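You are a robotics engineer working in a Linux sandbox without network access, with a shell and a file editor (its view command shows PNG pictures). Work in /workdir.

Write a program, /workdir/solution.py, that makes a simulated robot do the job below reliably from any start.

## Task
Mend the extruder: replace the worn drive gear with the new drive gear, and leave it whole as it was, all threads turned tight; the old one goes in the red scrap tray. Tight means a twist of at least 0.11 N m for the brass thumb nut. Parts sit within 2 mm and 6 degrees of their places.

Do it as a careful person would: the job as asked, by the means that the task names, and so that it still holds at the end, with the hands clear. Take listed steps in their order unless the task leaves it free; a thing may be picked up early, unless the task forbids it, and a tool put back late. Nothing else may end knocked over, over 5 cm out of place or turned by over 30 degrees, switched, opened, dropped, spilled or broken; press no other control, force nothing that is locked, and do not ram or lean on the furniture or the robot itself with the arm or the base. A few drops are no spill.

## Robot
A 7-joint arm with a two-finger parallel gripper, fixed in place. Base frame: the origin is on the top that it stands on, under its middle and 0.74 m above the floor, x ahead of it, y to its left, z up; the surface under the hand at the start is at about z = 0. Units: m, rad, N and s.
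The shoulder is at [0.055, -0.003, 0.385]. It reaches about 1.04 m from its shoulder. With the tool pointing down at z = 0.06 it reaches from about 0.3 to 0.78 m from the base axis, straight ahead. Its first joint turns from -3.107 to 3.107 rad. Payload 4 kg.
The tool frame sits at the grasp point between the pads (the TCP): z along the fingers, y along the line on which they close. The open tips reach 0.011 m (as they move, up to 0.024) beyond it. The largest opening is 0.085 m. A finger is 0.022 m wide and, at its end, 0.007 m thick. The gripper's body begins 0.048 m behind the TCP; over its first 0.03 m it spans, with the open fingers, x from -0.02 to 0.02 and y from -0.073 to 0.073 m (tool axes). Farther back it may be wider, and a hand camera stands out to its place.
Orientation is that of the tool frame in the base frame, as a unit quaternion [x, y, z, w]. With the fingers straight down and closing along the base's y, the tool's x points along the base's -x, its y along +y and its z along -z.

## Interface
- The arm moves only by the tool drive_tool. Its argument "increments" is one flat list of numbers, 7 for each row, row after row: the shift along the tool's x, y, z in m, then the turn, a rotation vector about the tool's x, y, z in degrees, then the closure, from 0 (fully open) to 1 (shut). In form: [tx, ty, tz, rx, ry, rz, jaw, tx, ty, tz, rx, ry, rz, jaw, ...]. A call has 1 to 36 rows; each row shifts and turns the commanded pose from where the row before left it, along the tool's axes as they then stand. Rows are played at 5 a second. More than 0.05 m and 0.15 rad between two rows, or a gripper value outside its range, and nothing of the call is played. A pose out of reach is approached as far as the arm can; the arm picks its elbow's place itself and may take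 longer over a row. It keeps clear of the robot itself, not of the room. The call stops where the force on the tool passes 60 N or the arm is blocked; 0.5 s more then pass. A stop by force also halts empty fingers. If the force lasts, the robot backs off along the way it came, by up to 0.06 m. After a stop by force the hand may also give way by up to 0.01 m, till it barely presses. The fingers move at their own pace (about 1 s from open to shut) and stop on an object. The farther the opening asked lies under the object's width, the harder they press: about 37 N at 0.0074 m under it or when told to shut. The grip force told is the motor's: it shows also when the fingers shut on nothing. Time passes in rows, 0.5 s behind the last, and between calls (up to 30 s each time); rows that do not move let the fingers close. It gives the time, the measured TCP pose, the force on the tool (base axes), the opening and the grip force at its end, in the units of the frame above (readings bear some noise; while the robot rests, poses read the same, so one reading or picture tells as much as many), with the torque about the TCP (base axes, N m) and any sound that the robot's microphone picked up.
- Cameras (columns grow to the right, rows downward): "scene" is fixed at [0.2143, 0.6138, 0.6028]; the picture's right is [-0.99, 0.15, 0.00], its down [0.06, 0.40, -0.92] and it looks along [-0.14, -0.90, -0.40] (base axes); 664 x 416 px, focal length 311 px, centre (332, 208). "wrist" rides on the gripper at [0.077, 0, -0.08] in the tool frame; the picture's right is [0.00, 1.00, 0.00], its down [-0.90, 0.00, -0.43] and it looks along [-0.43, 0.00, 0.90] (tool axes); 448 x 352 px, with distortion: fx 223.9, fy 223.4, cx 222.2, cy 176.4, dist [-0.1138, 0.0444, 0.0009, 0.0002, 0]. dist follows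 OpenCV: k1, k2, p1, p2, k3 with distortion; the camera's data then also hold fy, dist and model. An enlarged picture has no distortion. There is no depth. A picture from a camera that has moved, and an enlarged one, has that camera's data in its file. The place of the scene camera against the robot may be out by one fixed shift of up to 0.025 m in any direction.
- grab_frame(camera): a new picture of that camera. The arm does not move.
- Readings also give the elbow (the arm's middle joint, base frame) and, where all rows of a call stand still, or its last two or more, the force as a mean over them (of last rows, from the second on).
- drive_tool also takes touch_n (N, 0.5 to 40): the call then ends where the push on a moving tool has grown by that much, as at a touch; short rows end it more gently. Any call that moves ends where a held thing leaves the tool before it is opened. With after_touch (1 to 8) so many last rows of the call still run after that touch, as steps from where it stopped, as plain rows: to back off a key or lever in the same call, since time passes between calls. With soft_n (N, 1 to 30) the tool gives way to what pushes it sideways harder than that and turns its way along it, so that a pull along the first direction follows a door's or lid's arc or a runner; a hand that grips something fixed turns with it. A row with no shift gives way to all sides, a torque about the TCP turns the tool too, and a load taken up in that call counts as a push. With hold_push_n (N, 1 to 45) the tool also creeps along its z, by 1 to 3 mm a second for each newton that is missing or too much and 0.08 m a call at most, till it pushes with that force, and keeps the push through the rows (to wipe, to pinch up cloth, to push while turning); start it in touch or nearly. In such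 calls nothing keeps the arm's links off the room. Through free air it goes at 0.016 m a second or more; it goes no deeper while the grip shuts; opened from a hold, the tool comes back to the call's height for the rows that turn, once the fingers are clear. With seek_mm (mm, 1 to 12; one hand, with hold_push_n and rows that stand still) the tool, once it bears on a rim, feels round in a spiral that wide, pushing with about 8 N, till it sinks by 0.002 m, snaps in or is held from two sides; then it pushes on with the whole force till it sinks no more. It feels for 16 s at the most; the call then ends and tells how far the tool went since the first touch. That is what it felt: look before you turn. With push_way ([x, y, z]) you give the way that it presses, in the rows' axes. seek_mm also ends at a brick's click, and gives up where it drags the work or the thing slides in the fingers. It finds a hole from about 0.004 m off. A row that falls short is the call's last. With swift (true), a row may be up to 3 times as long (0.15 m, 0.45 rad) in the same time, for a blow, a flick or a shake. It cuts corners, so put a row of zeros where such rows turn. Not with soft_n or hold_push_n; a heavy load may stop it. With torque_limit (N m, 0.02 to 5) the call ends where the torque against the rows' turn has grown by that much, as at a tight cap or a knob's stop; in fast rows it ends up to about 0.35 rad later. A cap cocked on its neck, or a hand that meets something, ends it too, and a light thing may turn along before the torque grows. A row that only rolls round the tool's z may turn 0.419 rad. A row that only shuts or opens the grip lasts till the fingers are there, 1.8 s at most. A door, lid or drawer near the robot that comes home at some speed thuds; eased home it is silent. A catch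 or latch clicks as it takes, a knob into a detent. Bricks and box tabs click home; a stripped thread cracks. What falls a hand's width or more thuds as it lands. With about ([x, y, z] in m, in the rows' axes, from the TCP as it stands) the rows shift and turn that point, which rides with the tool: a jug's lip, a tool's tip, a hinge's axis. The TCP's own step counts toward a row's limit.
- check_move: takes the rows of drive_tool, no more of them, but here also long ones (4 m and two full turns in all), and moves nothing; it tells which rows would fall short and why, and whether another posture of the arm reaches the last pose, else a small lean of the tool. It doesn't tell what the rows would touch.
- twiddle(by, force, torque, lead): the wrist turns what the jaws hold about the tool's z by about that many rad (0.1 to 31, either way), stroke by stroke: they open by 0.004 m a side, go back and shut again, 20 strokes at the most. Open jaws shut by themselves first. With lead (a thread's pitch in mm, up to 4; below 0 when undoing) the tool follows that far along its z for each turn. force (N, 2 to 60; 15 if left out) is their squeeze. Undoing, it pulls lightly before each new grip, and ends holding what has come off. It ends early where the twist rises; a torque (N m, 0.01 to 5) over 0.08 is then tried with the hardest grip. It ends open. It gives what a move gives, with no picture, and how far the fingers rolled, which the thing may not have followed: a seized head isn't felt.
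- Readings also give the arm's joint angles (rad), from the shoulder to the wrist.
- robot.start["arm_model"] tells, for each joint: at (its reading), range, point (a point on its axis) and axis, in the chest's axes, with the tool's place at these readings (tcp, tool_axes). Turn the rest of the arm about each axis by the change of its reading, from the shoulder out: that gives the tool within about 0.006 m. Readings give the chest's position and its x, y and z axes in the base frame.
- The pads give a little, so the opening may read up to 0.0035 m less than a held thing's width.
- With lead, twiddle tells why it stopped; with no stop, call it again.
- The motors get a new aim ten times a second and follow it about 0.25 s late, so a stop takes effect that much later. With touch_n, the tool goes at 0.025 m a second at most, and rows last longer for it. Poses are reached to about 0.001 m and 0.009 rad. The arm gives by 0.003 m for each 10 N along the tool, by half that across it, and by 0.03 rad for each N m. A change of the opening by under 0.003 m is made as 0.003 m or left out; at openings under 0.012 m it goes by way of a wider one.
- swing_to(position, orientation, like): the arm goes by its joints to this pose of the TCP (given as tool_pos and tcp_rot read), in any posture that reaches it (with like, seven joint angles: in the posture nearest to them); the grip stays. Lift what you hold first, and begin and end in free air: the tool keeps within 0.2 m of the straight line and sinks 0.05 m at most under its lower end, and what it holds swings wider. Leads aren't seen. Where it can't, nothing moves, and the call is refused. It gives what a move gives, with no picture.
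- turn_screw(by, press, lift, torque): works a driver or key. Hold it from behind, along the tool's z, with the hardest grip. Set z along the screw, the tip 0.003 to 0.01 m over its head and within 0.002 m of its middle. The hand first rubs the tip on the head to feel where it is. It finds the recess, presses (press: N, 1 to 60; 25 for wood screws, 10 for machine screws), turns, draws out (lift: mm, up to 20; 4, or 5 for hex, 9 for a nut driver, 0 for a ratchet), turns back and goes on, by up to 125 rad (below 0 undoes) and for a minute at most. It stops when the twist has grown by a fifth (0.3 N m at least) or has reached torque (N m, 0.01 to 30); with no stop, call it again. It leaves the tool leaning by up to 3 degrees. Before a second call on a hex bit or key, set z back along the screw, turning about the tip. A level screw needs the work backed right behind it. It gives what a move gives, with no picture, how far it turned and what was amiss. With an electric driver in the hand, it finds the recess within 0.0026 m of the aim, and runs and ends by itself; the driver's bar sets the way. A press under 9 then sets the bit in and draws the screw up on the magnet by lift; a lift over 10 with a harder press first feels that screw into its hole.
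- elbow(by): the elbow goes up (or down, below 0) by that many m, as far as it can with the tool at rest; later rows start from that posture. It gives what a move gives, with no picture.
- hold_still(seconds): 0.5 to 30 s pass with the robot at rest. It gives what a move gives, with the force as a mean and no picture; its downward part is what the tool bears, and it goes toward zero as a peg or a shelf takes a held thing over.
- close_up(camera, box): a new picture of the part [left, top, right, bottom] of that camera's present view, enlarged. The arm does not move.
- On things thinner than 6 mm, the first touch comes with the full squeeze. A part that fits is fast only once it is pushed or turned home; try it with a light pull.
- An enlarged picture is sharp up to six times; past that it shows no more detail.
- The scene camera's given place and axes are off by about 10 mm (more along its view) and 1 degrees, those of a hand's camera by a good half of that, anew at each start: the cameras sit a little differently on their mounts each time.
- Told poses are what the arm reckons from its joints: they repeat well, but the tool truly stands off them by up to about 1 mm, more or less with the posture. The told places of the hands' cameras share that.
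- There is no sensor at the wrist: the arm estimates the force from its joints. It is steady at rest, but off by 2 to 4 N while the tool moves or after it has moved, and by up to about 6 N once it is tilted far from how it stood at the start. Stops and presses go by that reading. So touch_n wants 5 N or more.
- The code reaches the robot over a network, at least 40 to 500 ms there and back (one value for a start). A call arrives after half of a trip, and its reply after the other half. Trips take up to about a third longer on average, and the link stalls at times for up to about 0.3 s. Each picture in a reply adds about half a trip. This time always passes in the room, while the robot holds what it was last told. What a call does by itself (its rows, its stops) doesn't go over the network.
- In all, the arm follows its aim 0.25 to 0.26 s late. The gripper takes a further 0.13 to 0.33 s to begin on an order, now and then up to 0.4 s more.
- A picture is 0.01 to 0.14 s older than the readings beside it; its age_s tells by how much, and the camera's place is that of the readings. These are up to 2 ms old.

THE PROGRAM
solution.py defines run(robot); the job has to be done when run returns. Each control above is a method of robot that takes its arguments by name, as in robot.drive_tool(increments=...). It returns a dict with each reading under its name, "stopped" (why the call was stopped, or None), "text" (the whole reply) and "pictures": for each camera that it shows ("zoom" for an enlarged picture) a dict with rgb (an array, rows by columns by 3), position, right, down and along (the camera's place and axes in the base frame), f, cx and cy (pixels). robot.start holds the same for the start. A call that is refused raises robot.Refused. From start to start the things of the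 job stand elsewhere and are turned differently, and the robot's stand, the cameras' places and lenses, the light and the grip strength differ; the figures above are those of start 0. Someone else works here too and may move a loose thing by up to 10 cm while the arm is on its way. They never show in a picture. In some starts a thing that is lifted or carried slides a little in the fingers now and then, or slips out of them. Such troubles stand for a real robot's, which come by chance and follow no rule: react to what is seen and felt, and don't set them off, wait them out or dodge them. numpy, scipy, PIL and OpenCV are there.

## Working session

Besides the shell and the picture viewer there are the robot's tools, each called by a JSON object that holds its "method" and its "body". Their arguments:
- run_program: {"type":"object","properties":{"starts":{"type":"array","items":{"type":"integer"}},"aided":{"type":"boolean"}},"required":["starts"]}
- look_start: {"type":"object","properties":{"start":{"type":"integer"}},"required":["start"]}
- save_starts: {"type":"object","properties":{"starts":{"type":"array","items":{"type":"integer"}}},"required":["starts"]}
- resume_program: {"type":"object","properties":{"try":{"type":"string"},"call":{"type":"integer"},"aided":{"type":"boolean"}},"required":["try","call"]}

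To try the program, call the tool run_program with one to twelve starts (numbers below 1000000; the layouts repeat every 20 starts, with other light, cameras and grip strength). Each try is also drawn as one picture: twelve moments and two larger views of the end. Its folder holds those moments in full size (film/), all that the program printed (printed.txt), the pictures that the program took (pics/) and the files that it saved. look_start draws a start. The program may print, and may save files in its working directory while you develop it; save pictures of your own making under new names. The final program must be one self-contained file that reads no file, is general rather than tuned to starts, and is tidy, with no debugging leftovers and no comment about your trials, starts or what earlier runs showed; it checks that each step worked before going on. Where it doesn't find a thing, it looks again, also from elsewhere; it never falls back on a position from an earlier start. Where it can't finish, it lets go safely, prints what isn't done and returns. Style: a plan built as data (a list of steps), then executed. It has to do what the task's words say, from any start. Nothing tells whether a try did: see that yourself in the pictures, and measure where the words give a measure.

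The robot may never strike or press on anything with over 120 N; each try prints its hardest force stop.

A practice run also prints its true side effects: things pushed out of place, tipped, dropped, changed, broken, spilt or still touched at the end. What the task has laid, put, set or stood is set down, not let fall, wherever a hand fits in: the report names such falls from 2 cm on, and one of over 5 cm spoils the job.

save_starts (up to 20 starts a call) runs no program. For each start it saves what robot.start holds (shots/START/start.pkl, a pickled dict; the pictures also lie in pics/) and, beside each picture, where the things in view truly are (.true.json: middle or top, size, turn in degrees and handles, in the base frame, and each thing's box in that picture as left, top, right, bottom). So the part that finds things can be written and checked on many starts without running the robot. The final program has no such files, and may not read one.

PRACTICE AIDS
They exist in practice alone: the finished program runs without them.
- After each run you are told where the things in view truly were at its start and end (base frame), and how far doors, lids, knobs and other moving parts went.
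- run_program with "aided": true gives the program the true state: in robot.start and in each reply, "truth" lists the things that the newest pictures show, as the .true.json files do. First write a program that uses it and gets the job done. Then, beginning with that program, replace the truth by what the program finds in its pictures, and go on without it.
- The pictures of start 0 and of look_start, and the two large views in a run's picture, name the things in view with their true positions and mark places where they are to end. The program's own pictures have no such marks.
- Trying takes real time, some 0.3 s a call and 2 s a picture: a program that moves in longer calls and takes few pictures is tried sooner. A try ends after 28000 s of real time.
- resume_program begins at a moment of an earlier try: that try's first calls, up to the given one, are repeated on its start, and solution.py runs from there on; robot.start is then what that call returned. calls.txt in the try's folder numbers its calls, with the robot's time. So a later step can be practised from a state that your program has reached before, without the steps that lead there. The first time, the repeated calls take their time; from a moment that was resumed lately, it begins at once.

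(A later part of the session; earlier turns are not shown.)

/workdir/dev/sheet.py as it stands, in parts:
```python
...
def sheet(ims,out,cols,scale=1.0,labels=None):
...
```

```bash
cd /workdir && ls -la . dev runs | head -100 && cat dev/lib.py
```

```text
.:
total 44
drwxr-xr-x  7 agent agent 4096 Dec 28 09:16 .
drwxr-xr-x 22 root  root  4096 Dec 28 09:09 ..
drwxr-xr-x  2 agent agent 4096 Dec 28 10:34 dev
-rw-r--r--  1 agent agent  851 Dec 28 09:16 mont.py
-rw-r--r--  1 agent agent 1153 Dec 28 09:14 overview.py
drwxr-xr-x  2 agent agent 4096 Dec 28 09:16 pics
drwxr-xr-x 22 agent agent 4096 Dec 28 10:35 runs
drwxr-xr-x 22 agent agent 4096 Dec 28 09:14 shots
-rw-r--r--  1 agent agent 5970 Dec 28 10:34 solution.py
drwxr-xr-x  3 agent agent 4096 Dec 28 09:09 start0

dev:
total 60
drwxr-xr-x 2 agent agent 4096 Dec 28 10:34 .
drwxr-xr-x 7 agent agent 4096 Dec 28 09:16 ..
-rw-r--r-- 1 agent agent  890 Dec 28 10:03 cal0.pkl
-rw-r--r-- 1 agent agent 2548 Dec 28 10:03 cal0.py
-rw-r--r-- 1 agent agent 1361 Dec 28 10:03 cal1.py
-rw-r--r-- 1 agent agent  493 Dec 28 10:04 cal2.py
-rw-r--r-- 1 agent agent  487 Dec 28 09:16 e1.py
-rw-r--r-- 1 agent agent  918 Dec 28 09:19 e2.py
-rw-r--r-- 1 agent agent  358 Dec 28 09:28 e3.py
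-rw-r--r-- 1 agent agent 3201 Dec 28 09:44 e4.py
-rw-r--r-- 1 agent agent 1895 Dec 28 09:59 e5.py
-rw-r--r-- 1 agent agent 3401 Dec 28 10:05 e6.py
-rw-r--r-- 1 agent agent 2025 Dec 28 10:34 e7.py
-rw-r--r-- 1 agent agent 3945 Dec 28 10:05 lib.py
-rw-r--r-- 1 agent agent  598 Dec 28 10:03 sheet.py

runs:
total 88
drwxr-xr-x 22 agent agent 4096 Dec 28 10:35 .
drwxr-xr-x  7 agent agent 4096 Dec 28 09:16 ..
drwxr-xr-x  3 agent agent 4096 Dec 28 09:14 002_start1
drwxr-xr-x  4 agent agent 4096 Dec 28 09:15 003_start1
drwxr-xr-x  4 agent agent 4096 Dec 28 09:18 004_start0
drwxr-xr-x  4 agent agent 4096 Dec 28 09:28 005_start0
drwxr-xr-x  4 agent agent 4096 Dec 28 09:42 006_start0
drwxr-xr-x  4 agent agent 4096 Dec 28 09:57 007_start0
drwxr-xr-x  4 agent agent 4096 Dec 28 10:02 008_start1
drwxr-xr-x  4 agent agent 4096 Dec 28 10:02 008_start10
drwxr-xr-x  4 agent agent 4096 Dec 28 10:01 008_start15
drwxr-xr-x  4 agent agent 4096 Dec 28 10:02 008_start17
drwxr-xr-x  4 agent agent 4096 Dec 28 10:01 008_start19
drwxr-xr-x  4 agent agent 4096 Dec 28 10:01 008_start2
drwxr-xr-x  4 agent agent 4096 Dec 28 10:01 008_start3
drwxr-xr-x  4 agent agent 4096 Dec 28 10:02 008_start5
drwxr-xr-x  4 agent agent 4096 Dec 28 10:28 009_start0
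drwxr-xr-x  4 agent agent 4096 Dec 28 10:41 010_start0
drwxr-xr-x  4 agent agent 4096 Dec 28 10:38 010_start3
drwxr-xr-x  4 agent agent 4096 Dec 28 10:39 010_start4
drwxr-xr-x  4 agent agent 4096 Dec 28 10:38 010_start5
drwxr-xr-x  4 agent agent 4096 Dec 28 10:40 010_start7
import numpy as np, cv2, pickle, time
from scipy.spatial.transform import Rotation as Rot
np.set_printoptions(precision=4, suppress=True, linewidth=160)
def down(yaw, tilt=0.0):
    """tool pointing down; camera side (tool x) toward direction yaw"""
    c,s=np.cos(yaw),np.sin(yaw)
    R=np.array([[c,s,0],[s,-c,0],[0,0,-1.]])
    return R@Rot.from_rotvec([0,tilt,0]).as_matrix()
def log(*a):
    with open('log.txt','a') as f: print(*a,file=f)
def J(w): return float(np.clip(1-w/0.085,0,1))
class Arm:
    def __init__(s,robot,jaw=0.0):
        s.r=robot; s.jaw=jaw; s.take(robot.start); s.sync(); s.log=[]
    def take(s,r):
        s.last=r; s.p=np.array(r['tool_pos']); s.R=Rot.from_quat(r['tcp_rot']).as_matrix()
        s.w=r['gripper_width']; s.F=np.array(r['wrist_force'])
        return r
    def sync(s): s.cp=s.p.copy(); s.cR=s.R.copy()
    def rows(s,p,R,step,jaw,astep=0.14):
        rv=Rot.from_matrix(s.cR.T@R).as_rotvec(); d=p-s.cp
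        n=max(1,int(np.ceil(max(np.linalg.norm(d)/step,np.linalg.norm(rv)/astep))))
        out=[];Rc=s.cR
        for i in range(n):
            out.append(list(Rc.T@d/n)+list(np.degrees(rv/n))+[jaw]); Rc=Rc@Rot.from_rotvec(rv/n).as_matrix()
        return out
    def go(s,p=None,R=None,step=0.04,jaw=None,still=0,tag='',**kw):
        p=s.cp if p is None else np.array(p,float); R=s.cR if R is None else R
        if jaw is not None: s.jaw=jaw
        rows=s.rows(p,R,step,s.jaw)+[[0]*6+[s.jaw]]*still
        for i in range(0,len(rows),36):
            r=s.take(s.r.drive_tool(increments=[float(v) for row in rows[i:i+36] for v in row],**kw))
            if r['stopped']: break
        if r['stopped']: s.cp=np.r_[p[:2],s.p[2]]; s.cR=R.copy()
        else: s.cp=p.copy(); s.cR=R.copy()
        s.show(tag or 'go',p,R)
        return r
    def show(s,tag,p=None,R=None):
        r=s.last
        e='' if p is None else f'e{np.round((s.p-p)*1000,1)}'
        extra=[l[:150] for l in r['text'].split('\n') if l.split(':')[0] not in ('time_s','tool_pos','tcp_rot','wrist_force','torque','gripper_width','gripper_force','joint angles','elbow','chest position','chest axes',"joints allow a turn about the tool's z of",'mean force')]
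        log(f"[{tag}] t={r['time_s']} p={np.round(s.p*1000,1)} {e} yaw={np.degrees(np.arctan2(s.R[1,0],s.R[0,0])):.1f} F={r['wrist_force']} Tz={r['torque'][2]} w={s.w} gf={r['gripper_force']} {extra or ''}")
    def fine(s,p,n=3,tol=0.00015):
        for i in range(n):
            e=np.array(p)-s.p
            if np.linalg.norm(e)<tol: break
            s.go(s.cp+e,tag='fine')
    def posture(s,p,yaw):
        az=np.arctan2(p[1],p[0]-0.06); j7=(yaw-az+np.pi)%(2*np.pi)-np.pi
        r=s.take(s.r.swing_to(position=list(map(float,p)),orientation=list(Rot.from_matrix(down(yaw)).as_quat()),like=[az,0.5,0,1.6,0,1.0,j7]))
        s.cp=np.array(p,float); s.cR=down(yaw); s.show('swing',np.array(p),down(yaw))
    def call(s,name,**kw):
        r=s.take(getattr(s.r,name)(**kw)); s.sync(); s.show(name+str(kw)); return r
    def grip(s,width,tag='grip'):
        return s.go(jaw=float(np.clip(1-width/0.085,0,1)),tag=tag)
    def proj(s,P):
        c=s.p+s.R@np.array([0.077,0,-0.08]); A=s.R@np.array([[0,1,0],[-0.9033,0,-0.4292],[-0.4292,0,0.9033]]).T
        q=A.T@(np.array(P)-c); x,y=q[:2]/q[2]; r2=x*x+y*y; k=1-0.1138*r2+0.0444*r2*r2
        return 222.2+223.9*x*k,176.4+223.4*y*k,q[2]
    def zoom(s,P,size):
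        u,v,z=s.proj(P); h=max(224*size/z/2,29); w=h*448/352
        u=np.clip(u,w,448-w); v=np.clip(v,h,352-h)
        r=s.r.close_up(camera='wrist',box=[int(u-w),int(v-h),int(u+w),int(v+h)])
        return r['pictures']['zoom']
    def view(s,P,yaw,dist,tilt=0.0,**kw):
        """camera axis through P from dist"""
        R=down(yaw,tilt); c=np.array(P)-dist*(R@np.array([-0.4292,0,0.9033]))
        return s.go(c-R@np.array([0.077,0,-0.08]),R,**kw)
def truth(r,name):
    return [t for t in r.get('truth',[]) if t['name']==name and 'centre' in t]
```

```bash
cd /workdir && cat dev/cal0.py && cat dev/e7.py && cat dev/sheet.py mont.py
```

```text
import pickle,sys,numpy as np,cv2
from scipy.spatial.transform import Rotation as Rot
from scipy.optimize import least_squares
from scipy import ndimage as ndi
np.set_printoptions(precision=3, suppress=True, linewidth=170)
def camR(p):
    M=np.array([p['right'],p['down'],p['along']]).T; u,_,v=np.linalg.svd(M); return u@v
def pose(p,m):
    R=camR(p); return R@Rot.from_rotvec(m[3:6]).as_matrix(), p['position']+R@m[:3]
def toplane(p,m,uv,z):
    R,c=pose(p,m); d=np.c_[(uv[:,0]-p['cx'])/p['f'],(uv[:,1]-p['cy'])/p['f'],np.ones(len(uv))]@R.T
    return c+d*((z-c[2])/d[:,2:3])
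def proj(p,m,P):
    R,c=pose(p,m); q=(P-c)@R
    return np.c_[p['cx']+p['f']*q[:,0]/q[:,2],p['cy']+p['f']*q[:,1]/q[:,2]]
def disc(p):
    g=cv2.GaussianBlur(p['rgb'].astype(np.float32).min(2),(0,0),0.8); best=None
    t=0.5*(np.percentile(g,5)+np.percentile(g,60))
    for t in (t,t*0.7,t*1.3):
      cs,_=cv2.findContours((g>t).astype(np.uint8),cv2.RETR_LIST,cv2.CHAIN_APPROX_NONE)
      for c in cs:
        if len(c)<40: continue
        P=toplane(p,np.zeros(6),c[:,0].astype(float),0.084)[:,:2]; ce=(P.max(0)+P.min(0))/2; r=np.linalg.norm(P-ce,axis=1)
        if 0.0062<r.mean()<0.0088 and (best is None or r.std()<best[0]): best=(r.std(),ce,r.mean())
    _,ce,r=best; a=np.linspace(0,2*np.pi,48,endpoint=False); u=np.c_[np.cos(a),np.sin(a),0*a]; ds=np.linspace(-0.0008,0.0008,33)
    P=np.r_[ce,0.084]+u[:,None]*(r+ds)[None,:,None]; uv=proj(p,np.zeros(6),P.reshape(-1,3))
    v=ndi.map_coordinates(g,[uv[:,1],uv[:,0]],order=1).reshape(48,33); d=-np.gradient(v,axis=1); w=np.clip(d-0.5*d.max(1,keepdims=True),0,None); k=(w*ds).sum(1)/w.sum(1)
    return proj(p,np.zeros(6),np.r_[ce,0.084]+u*(r+k)[:,None])
if __name__=='__main__':
  out={}
  for s in (1,2,3,5,10,15,17,19):
    d=pickle.load(open(f'runs/008_start{s}/data.pkl','rb')); V=[x for x in d['D'] if x['tag']=='disc']
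    U=[disc(x['pic']) for x in V]
    def circ(x):
        o=[]
        for v,u in zip(V,U):
            P=toplane(v['pic'],x[:6],u,0.084)[:,:2]; A=np.c_[2*(P-x[6:8]),np.ones(len(P))]; k=np.linalg.lstsq(A,((P-x[6:8])**2).sum(1),rcond=None)[0]
            o.append([k[0],k[1],np.sqrt(k[2]+k[0]**2+k[1]**2)])
        return np.array(o)*1000
    r=least_squares(lambda x:np.r_[circ(x)[:,:2].ravel(),x[:3]*20,x[3:6]*10],np.r_[np.zeros(6),d['O'][:2]],x_scale=0.001)
    c=circ(r.x); print(s,'mount mm',r.x[:3]*1000,'deg',np.degrees(r.x[3:6]),'ctr-true',(r.x[6:8]-d['O'][:2])*1000); print('   res',c[:,:2].ravel(),'\n   rad',c[:,2])
    out[s]=r.x
  pickle.dump(out,open('dev/cal0.pkl','wb'))
def run(robot):
    a=Arm(robot)
    f=truth(robot.start,'extruder fan')[0]; O=np.array(f['centre'])*[1,1,0]; Y=np.radians(f['yaw']); Re=Rot.from_rotvec([0,0,Y]).as_matrix()
    def E(x,y,z): return O+Re@np.array([x,y,z])
    var={322:'A',269:'B',378:'C',484:'D',167:'E'}[int(round(a.p[0]*1000))]
    def raw(rows,tag=None,**kw):
        r=a.take(robot.drive_tool(increments=[float(v) for row in rows for v in row],**kw))
        if tag: a.show(tag)
        return r
    def nut():
        t=truth(robot.grab_frame(camera='wrist'),'brass thumb nut'); t=min(t,key=lambda t:np.linalg.norm(np.array(t['centre'])[:2]-a.p[:2])); return (t['yaw']-f['yaw']+180)%360-180,t['centre'][2]
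    def turn(deg,jaw,step=20):
        n=int(np.ceil(abs(deg)/step)); return [[0,0,0,0,0,deg/n,jaw]]*n
    op=J(0.025); S=lambda j,n=1:[[0]*6+[j]]*n
    def probe(deg,step=5,jaw=1.0):
        t0=raw(S(op,1))['torque'][2]; t1=raw(S(jaw,2))['torque'][2]
        r=raw(turn(deg,jaw,step)+S(jaw,2)); t2=r['torque'][2]; g=r['gripper_force']; r2=raw(S(op,2)); t3=r2['torque'][2]
        log(f'probe {deg}: T {t0} {t1} {t2} {t3} held {t2-t3:.2f} gf {g} nut',nut(),[l for l in (r['text']+'\n'+r2['text']).split('\n') if 'sound' in l or 'crack' in l])
    a.go([a.p[0],a.p[1],0.38]); a.posture(E(-0.0155,-0.0155,0.3),Y+np.pi+1.2)
    a.go(E(-0.0155,-0.0155,0.14),jaw=op); a.go(E(-0.0155,-0.0155,0.1105),step=0.02); log(var,nut())
    if var=='A':
        raw(S(1.0)+turn(-60,1.0)+S(op),'loosen'); log(nut())
        for i in range(16): probe(10)
    elif var in 'BC':
        for i in range(2): raw(S(1.0)+turn(-90,1.0)+S(op)+turn(90,op),'loosen'); log(nut())
        r=a.call('twiddle',by=6,lead=0.7,torque=0.15 if var=='B' else 0.25,force=30); log(nut())
        for i in range(4): probe(3)
    elif var=='D':
        raw(S(1.0)+turn(-60,1.0),'loosen'); log(nut())
        for i in range(20):
            r=raw(turn(8,1.0)+S(1.0,2),f'tight {i}'); log(nut())
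    else:
        raw(turn(-60,op))
        for d in (2,2,3,4,6,8,-2,-3,-4,-6,-8,-10): probe(d)
import cv2, numpy as np
def sheet(ims,out,cols,scale=1.0,labels=None):
    T=[]
    h,w=int(ims[0].shape[0]*scale),int(ims[0].shape[1]*scale)
    for k,i in enumerate(ims):
        if i.ndim==2: i=np.dstack([i]*3)
        t=cv2.resize(np.ascontiguousarray(i).astype(np.uint8),(w,h),interpolation=cv2.INTER_AREA if scale<1 else cv2.INTER_CUBIC)
        if labels: cv2.putText(t,str(labels[k]),(3,14),0,0.45,(255,255,0),1)
        T.append(t)
    while len(T)%cols: T.append(np.zeros((h,w,3),np.uint8))
    cv2.imwrite(out,np.vstack([np.hstack(T[i:i+cols]) for i in range(0,len(T),cols)])[:,:,::-1])
import sys, cv2, numpy as np
def mont(files,out,cols=3,scale=1.0,label=True):
    ims=[cv2.imread(f) for f in files]
    h=int(max(i.shape[0] for i in ims)*scale); w=int(max(i.shape[1] for i in ims)*scale)
    T=[]
    for f,i in zip(files,ims):
        s=min(w/i.shape[1],h/i.shape[0])
        i=cv2.resize(i,None,fx=s,fy=s,interpolation=cv2.INTER_CUBIC if s>1 else cv2.INTER_AREA)
        t=np.zeros((h,w,3),np.uint8); t[:i.shape[0],:i.shape[1]]=i[:h,:w]
        if label:
            p=f.split('/'); cv2.putText(t,(p[1]+' ' if len(p)>2 else '')+p[-1][:-4],(3,14),0,0.45,(0,255,255),1)
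        T.append(t)
    while len(T)%cols: T.append(np.zeros((h,w,3),np.uint8))
    cv2.imwrite(out,np.vstack([np.hstack(T[i:i+cols]) for i in range(0,len(T),cols)]))
if __name__=='__main__':
    mont(sys.argv[4:],sys.argv[1],int(sys.argv[2]),float(sys.argv[3]))
```

View /workdir/start0/pics/000_scene.png

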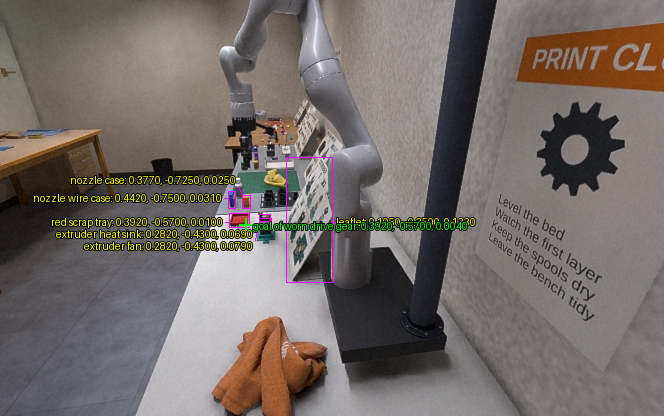

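View /workdir/start0/pics/000_wrist.png

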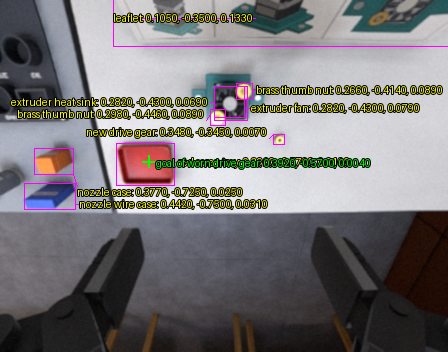

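```bash
cd /workdir && ls runs/007_start0/pics | head -200 | tr '\n' ' '; echo; ls runs/009_start0/pics | tr '\n' ' '; cat dev/e4.py dev/e5.py dev/e6.py
```

```text
000_scene.json 000_scene.png 000_wrist.json 000_wrist.png 003_wrist.json 003_wrist.png 008_zoom.json 008_zoom.png 037_zoom.json 037_zoom.png 042_zoom.json 042_zoom.png 045_zoom.json 045_zoom.png 047_zoom.json 047_zoom.png 048_wrist.json 048_wrist.png 054_zoom.json 054_zoom.png 078_zoom.json 078_zoom.png 082_zoom.json 082_zoom.png 086_zoom.json 086_zoom.png 088_zoom.json 088_zoom.png 089_wrist.json 089_wrist.png 091_zoom.json 091_zoom.png 094_zoom.json 094_zoom.png 096_zoom.json 096_zoom.png 100_zoom.json 100_zoom.png 103_zoom.json 103_zoom.png 107_zoom.json 107_zoom.png 108_wrist.json 108_wrist.png 112_zoom.json 112_zoom.png 115_zoom.json 115_zoom.png 117_zoom.json 117_zoom.png 120_zoom.json 120_zoom.png 124_zoom.json 124_zoom.png 128_zoom.json 128_zoom.png 129_wrist.json 129_wrist.png 132_zoom.json 132_zoom.png 134_zoom.json 134_zoom.png 135_wrist.json 135_wrist.png 138_zoom.json 138_zoom.png 140_zoom.json 140_zoom.png 143_zoom.json 143_zoom.png 
144_zoom.json 144_zoom.png 154_zoom.json 154_zoom.png 156_zoom.json 156_zoom.png 158_zoom.json 158_zoom.png 167_zoom.json 167_zoom.png 169_zoom.json 169_zoom.png 175_wrist.json 175_wrist.png 176_zoom.json 176_zoom.png 178_zoom.json 178_zoom.png 183_zoom.json 183_zoom.png 186_zoom.json 186_zoom.png 188_zoom.json 188_zoom.png 190_zoom.json 190_zoom.png 194_zoom.json 194_zoom.png 199_wrist.json 199_wrist.png 200_zoom.json 200_zoom.png 207_zoom.json 207_zoom.png 209_zoom.json 209_zoom.png 213_wrist.json 213_wrist.png 220_zoom.json 220_zoom.png 222_zoom.json 222_zoom.png 225_wrist.json 225_wrist.png 233_zoom.json 233_zoom.png 235_zoom.json 235_zoom.png 239_zoom.json 239_zoom.png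 240_wrist.json 240_wrist.png 242_wrist.json 242_wrist.png 246_wrist.json 246_wrist.png 248_wrist.json 248_wrist.png 258_zoom.json 258_zoom.png 260_zoom.json 260_zoom.png 263_wrist.json 263_wrist.png 266_wrist.json 266_wrist.png 271_wrist.json 271_wrist.png 277_wrist.json 277_wrist.png 282_wrist.json 282_wrist.png 287_wrist.json 287_wrist.png 292_wrist.json 292_wrist.png 298_wrist.json 298_wrist.png def J(w): return float(np.clip(1-w/0.085,0,1))
def run(robot):
    a=Arm(robot)
    O=np.array([0.282,-0.43,0.0]); Y=np.pi/2
    def E(x,y,z): return O+np.array([-y,x,z])
    def raw(rows,tag,**kw):
        r=a.take(robot.drive_tool(increments=[float(v) for row in rows for v in row],**kw)); a.show(tag); print('   J',r['joint angles']); return r
    yaw=-np.pi/2
    a.posture(E(0,-0.03,0.27),yaw)
    robot.grab_frame(camera='wrist')
    spots=[E(-0.03,-0.12,0),E(-0.03,-0.17,0)]
    for k,s in enumerate((-1,1)):
        N=E(s*0.0155,s*0.0155,0)
        a.go(N+[0,0,0.135],down(yaw),jaw=J(0.026))
        a.go(N+[0,0,0.1105],step=0.02)
        n=7; d=24.0; dz=0.0007*d/360; turned=0
        fw=[[0,0,-dz,0,0,-d,1.0]]*n; 
        for i in range(20):
            t0=a.last['time_s']
            if turned<5.0:
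                raw([[0]*6+[1.0]]+fw+[[0]*6+[J(0.025)]]+[[0,0,0,0,0,d,J(0.025)]]*n,f'stroke {i}')
                a.cp[2]+=dz*n; turned+=n*d/360
            else:
                r=raw([[0]*6+[1.0]]+fw,f'stroke {i}'); f0=a.F.copy(); turned+=n*d/360; a.cp[2]+=dz*n
                r=raw([[0,0,-0.003,0,0,0,1.0]],f'pull {turned}')
                if a.F[2]-f0[2]>-4:
                    a.cp[2]+=0.003; a.cR=down(yaw+np.radians(n*d)); a.jaw=1.0; break
                raw([[0,0,0.003,0,0,0,1.0]]+[[0]*6+[J(0.025)]]+[[0,0,0,0,0,d,J(0.025)]]*n,'back')
            if i==0: a.zoom(a.p-[0,0,0.02],0.03)
        a.go(a.cp+[0,0,0.02],step=0.005,tag='lift')
        a.zoom(a.p-[0,0,0.02],0.03)
        a.go(a.cp,down(yaw+np.pi/2))
        a.go(spots[k]+[0,0,0.13])
        a.go(spots[k]+[0,0,0.035])
        a.zoom(a.p-[0,0,0.02],0.03)
        a.go(spots[k]+[0,0,0.018],step=0.002,touch_n=5,tag='touch')
        a.grip(0.03)
        a.zoom(a.p-[0,0,0.02],0.03)
        a.go(a.cp+[0,0,0.11])
        a.zoom(spots[k],0.04)
        print(truth(robot.grab_frame(camera='wrist'),'brass thumb nut'))
    a.view(E(0,0,0.085),yaw,0.15); a.zoom(E(0,0,0.088),0.06)
    spots=[E(-0.11,-0.01,0),E(0.06,-0.15,0)]
    for k,(zb,name) in enumerate(((0.0745,'extruder fan'),(0.064,'extruder heat sink'))):
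        a.go(E(0,0,0.13),down(yaw),jaw=J(0.052))
        a.go(E(0,0,zb+0.0235),step=0.02)
        a.zoom(a.p-[0,0,0.02],0.06)
        a.grip(0.0)
        a.zoom(a.p-[0,0,0.02],0.06)
        a.go(a.cp+[0,0,0.012],step=0.004,tag='lift')
        a.go(a.cp+[0,0,0.03],step=0.006,tag='lift')
        a.zoom(a.p-[0,0,0.02],0.06)
        a.go(spots[k]+[0,0,0.14],down(yaw+k*np.pi/2))
        a.go(spots[k]+[0,0,0.035])
        a.zoom(a.p-[0,0,0.02],0.06)
        a.go(spots[k]+[0,0,0.016],step=0.002,touch_n=5,tag='touch')
        a.grip(0.055)
        a.go(a.cp+[0,0,0.07])
        a.zoom(spots[k],0.07)
        print(truth(robot.grab_frame(camera='wrist'),name))
        a.go(a.cp+[0,0,0.06])
        a.view(E(0,0,0.07),yaw,0.16); a.zoom(E(0,0,0.075),0.07)
    a.view(E(0,0,0.06),yaw,0.17,0.44); a.zoom(E(0,0,0.06),0.07); print(truth(robot.grab_frame(camera='wrist'),'worn drive gear'))
    a.view(E(0,0,0.06),0,0.17,0.0); a.zoom(E(0,0,0.06),0.07)
    a.view(E(0,0,0.06),0,0.17,-0.4); a.zoom(E(0,0,0.06),0.07)
    G=np.array([0.348,-0.345,0.01])
    a.go(G+[0,0,0.14],down(0))
    a.view(G,0,0.14); a.zoom(G,0.03)
def J(w): return float(np.clip(1-w/0.085,0,1))
def run(robot):
    a=Arm(robot); D=[]
    f=truth(robot.start,'extruder fan')[0]; O=np.array(f['centre'])*[1,1,0]; Y=np.radians(f['yaw']); Re=Rot.from_rotvec([0,0,Y]).as_matrix()
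    def E(x,y,z): return O+Re@np.array([x,y,z])
    def keep(tag,p): D.append(dict(tag=tag,pic=p,p=a.p.copy(),q=a.last['tcp_rot'],j=a.last['joint angles'],w=a.w))
    def frame(tag): keep(tag,robot.grab_frame(camera='wrist')['pictures']['wrist'])
    a.go([a.p[0],a.p[1],0.40])
    az=np.arctan2(O[1],O[0]-0.06); u=np.array([np.cos(az),np.sin(az),0])
    a.posture(O-0.04*u+[0,0,0.36],az)
    frame('over'); keep('overzoom',a.zoom(E(0,0,0.04),0.15))
    yaw=Y+np.pi
    a.go(E(0,-0.03,0.33),down(yaw+0.6)); 
    a.go(E(0,-0.12,0.2),down(yaw+0.6)); frame('front')
    for w in (0.085,0.05,0.02):
        a.grip(w)
        for s in (-1,1): keep(f'finger{s}',a.zoom(a.p+a.R@[0,s*w/2,0.012],0.035))
    keep('fingers',a.zoom(a.p+a.R@[0,0,0.012],0.04))
    a.jaw=0.0
    for dy,h,dx,dyy in ((0.6,0.25,0,0),(0,0.25,0,0),(0,0.14,0,0),(0,0.14,0.04,0.0),(0,0.14,-0.01,-0.04),(0.9,0.14,0,0),(1.7,0.14,0,0)):
        a.go(E(dx,dyy,h),down(yaw+dy))
        keep('ext',a.zoom(E(0,0,0.045),0.11)); keep('disc',a.zoom(E(0,0,0.085),0.06))
    pickle.dump(dict(D=D,O=O,Y=Y),open('data.pkl','wb'))
    if abs(O[1]-0.15)<0.01:
        a.go(E(0,-0.05,0.2),down(yaw+1))
        for row in ([0,0,0.00014,0,0,0,0],[0,0,0.00004,0,0,0,0],[0,0,0,0,0,0.14,0],[0,0,0,0,0,0.04,0],[0,0,0,0,0,0.014,0]):
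            p,R=a.p,a.R; a.take(robot.drive_tool(increments=row*20)); print(row,(a.p-p)*1000,np.degrees(Rot.from_matrix(R.T@a.R).as_rotvec()))
        for dz in (0.00004,0.0001,0.0003):
            try: print(dz,robot.check_move(increments=[0,0,dz,0,0,24,0])['text']); robot.drive_tool(increments=[0,0,dz,0,0,24,0,0,0,-dz,0,0,-24,0]); print('ok')
            except robot.Refused as e: print(e)
def run(robot):
    a=Arm(robot,jaw=J(0.055))
    O=np.array([0.2820,-0.4300,0.0]); yaw=-np.pi/2
    def E(x,y,z): return O+np.array([-y,x,z])
    def Z(p,z): return np.array([p[0],p[1],z])
    def tr(name): log('   truth',[(t['centre'],t['yaw'],t['tilt']) for t in truth(robot.grab_frame(camera='wrist'),name)])
    def hand(s=0.03): a.zoom(a.p-[0,0,0.02],s)
    def raw(rows,tag,**kw):
        r=a.take(robot.drive_tool(increments=[float(v) for row in rows for v in row],**kw)); a.show(tag); return r
    a.go(a.p+[0,0,0.12]); a.posture(E(0,-0.07,0.17),yaw)
    a.go(E(-0.09,-0.05,0.17),jaw=J(0.018)); a.go(E(-0.07,-0.05,0.035)); a.go(E(-0.07,-0.05,0.015),step=0.002,touch_n=5,tag='tip touch'); a.go(a.cp+[0,0,0.13])
    a.go(E(0,0,0.13)); a.go(E(0,0,0.092),step=0.02,still=2); hand(0.04)
    a.go(E(0,0,0.078),step=0.002,touch_n=5,tag='between posts'); hand(0.04)
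    a.grip(0); hand()
    for i in range(6): a.go(a.cp+[0,0,0.002],tag='pull',still=1)
    a.go(a.cp+[0,0,0.01],step=0.004); hand()
    a.go(E(0,0,0.135),step=0.015); hand()
    a.go(E(-0.14,-0.11,0.135)); a.go(E(-0.14,-0.11,0.045)); a.go(E(-0.14,-0.11,0.02),step=0.002,touch_n=5,tag='tray'); a.grip(0.025); a.go(a.cp+[0,0,0.1]); tr('worn drive gear'); a.zoom(E(-0.14,-0.11,0.01),0.1)
    a.view(E(0,0,0.06),yaw,0.15,still=1); a.zoom(E(0,0,0.06),0.04)
    G=np.array([0.348,-0.345,0]); a.go(Z(G,0.13),down(0)); a.go(Z(G,0.030)); a.grip(0); hand(); a.go(Z(G,0.135)); a.go(E(0,0,0.135),down(yaw)); hand()
    a.go(E(0,0,0.096),step=0.02,still=2); hand()
    r=a.go(E(0,0,0.074),step=0.002,touch_n=5,tag='gear in'); hand()
    for i in range(3): a.go(a.cp-[0,0,0.002],tag='push',still=2)
    hand(); a.go(a.cp+[0,0,0.005]); a.grip(0.018); a.go(E(0,0,0.135),step=0.015); tr('new drive gear'); a.zoom(E(0,0,0.06),0.04)
    for name,P,py,H in (('extruder heat sink',[0.4316,-0.3702,0.0245],0,[0.2816,-0.4306,0.088]),('extruder fan',[0.2927,-0.5404,0.0241],yaw,[0.2821,-0.4299,0.0987])):
        a.go(Z(P,0.135),down(py),jaw=J(0.052)); a.go(P); a.grip(0); a.go(Z(P,0.135)); a.go(Z(H,0.135),down(yaw)); a.go(Z(H,0.124),still=2); hand(0.06)
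        a.go(np.array(H)-[0,0,0.004],step=0.003,touch_n=6,tag='insert'); hand(0.06); a.grip(0.052); a.go(Z(H,0.135),step=0.02); tr(name)
    for k,(P,H) in enumerate((([0.4026,-0.4604,0.0243],[0.2978,-0.4455,0.1085]),([0.4516,-0.4602,0.0244],[0.2664,-0.4142,0.1085]))):
        a.go(Z(P,0.135),down(0),jaw=J(0.03)); a.go(Z(P,0.026)); a.grip(0); a.go(Z(P,0.135)); a.go(Z(H,0.135),down(0.6)); a.go(Z(H,0.126),still=2); hand()
        a.go(np.array(H)-[0,0,0.002],step=0.002,touch_n=6,tag='nut on'); hand(); a.go(a.cp-[0,0,0.0015],still=2)
        n=5; d=24.0
        for i in range(20):
            r=raw([[0]*6+[1.0]]+[[0,0,0,0,0,d,1.0]]*n,f'in {i}',torque_limit=0.08)
            if r['stopped']: break
            raw([[0]*6+[J(0.025)]]+[[0,0,0,0,0,-d,J(0.025)]]*n,'back')
            if i in (0,3,9): hand(); tr('brass thumb nut')
        tr('brass thumb nut'); raw([[0]*6+[1.0]]*3,'rest')
        if k==0:
            raw([[0]*6+[J(0.025)]]*2,'open'); tr('brass thumb nut')
            r=a.call('twiddle',by=3,lead=0.7,torque=0.15,force=30); log(r['text']); tr('brass thumb nut')
            a.go(a.cp+[0,0,0.03]); a.go(a.cp,down(0))
        else:
            for i in range(25):
                raw([[0,0,0,0,0,2,1.0]]+[[0]*6+[1.0]]*2,f'tight {i}')
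                if i%4==0: tr('brass thumb nut')
```

```bash
cd /workdir && python3 mont.py pics/m.png 4 0.9 $(for n in 008 037 042 045 047 088 091 094 096 100 107 112 115 117 120 128; do echo runs/007_start0/pics/${n}_zoom.png; done) && python3 -c "
import cv2;print(cv2.imread('runs/007_start0/pics/008_zoom.png').shape)"
```

```text
(352, 448, 3)
```

View /workdir/pics/m.png

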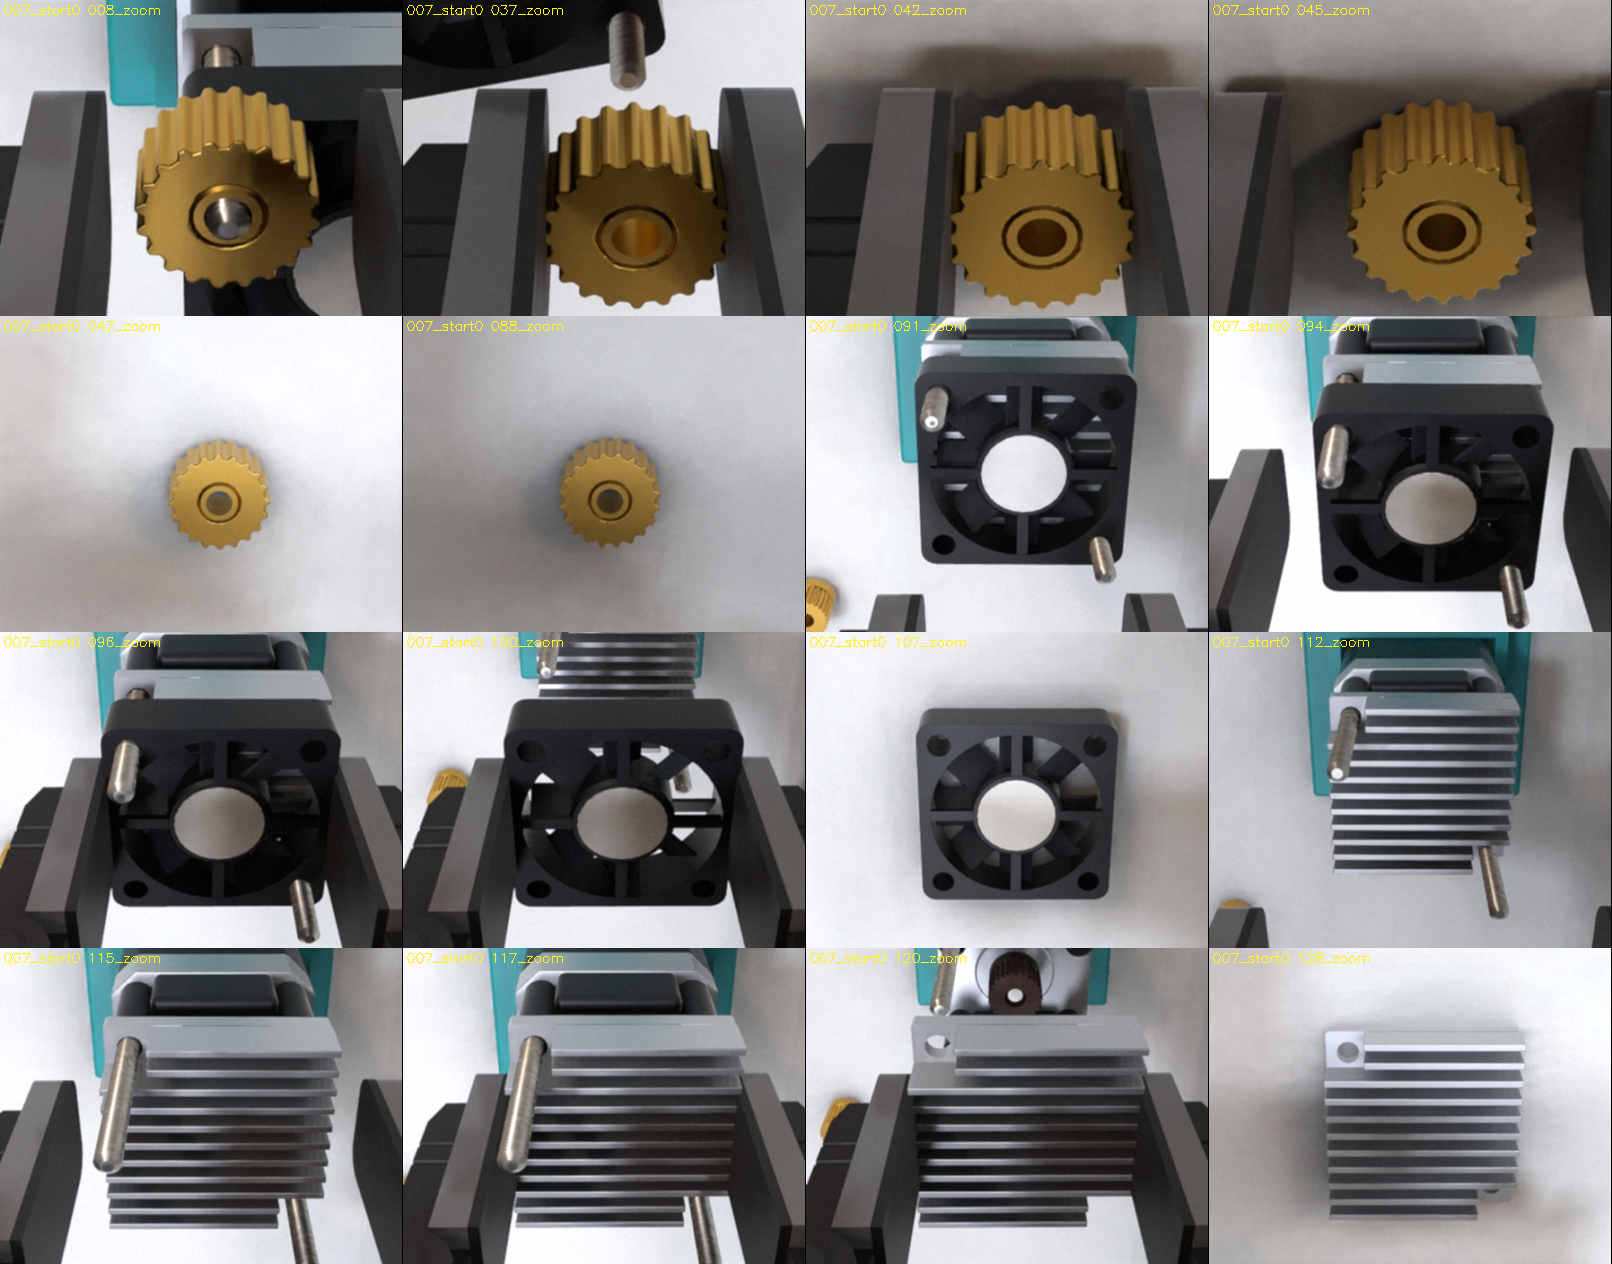

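```bash
cd /workdir && python3 mont.py pics/m.png 4 0.9 $(for n in 132 134 138 143; do echo runs/007_start0/pics/${n}_zoom.png; done) $(for n in 154 156 158 167 169 176 178 183 186 188 190 200; do echo runs/009_start0/pics/${n}_zoom.png; done) && python3 - <<'E'
import pickle,sys
sys.path.insert(0,'dev')
from sheet import sheet
ims=[];lab=[]
for s in (1,2,3,5,10,15,17,19):
    d=pickle.load(open(f'runs/008_start{s}/data.pkl','rb'))
    for t in ('over','front'):
        x=[x for x in d['D'] if x['tag']==t][0]; ims.append(x['pic']['rgb']); lab.append(f'{s} {t}')
sheet(ims,'pics/m2.png',4,0.9,lab)
print({k:v for k,v in x['pic'].items() if k!='rgb'})
E
```

```text
{'position': array([ 0.4463, -0.493 ,  0.2805]), 'right': array([-0.8228, -0.5684,  0.0036]), 'down': array([-0.5124,  0.7445,  0.428 ]), 'along': array([-0.246 ,  0.3503, -0.9037]), 'f': 223.9, 'cx': 222.2, 'cy': 176.4, 'fy': 223.4, 'dist': array([-0.1138,  0.0444,  0.0009,  0.0002,  0.    ]), 'model': 'radial', 'age_s': 0.098}
```

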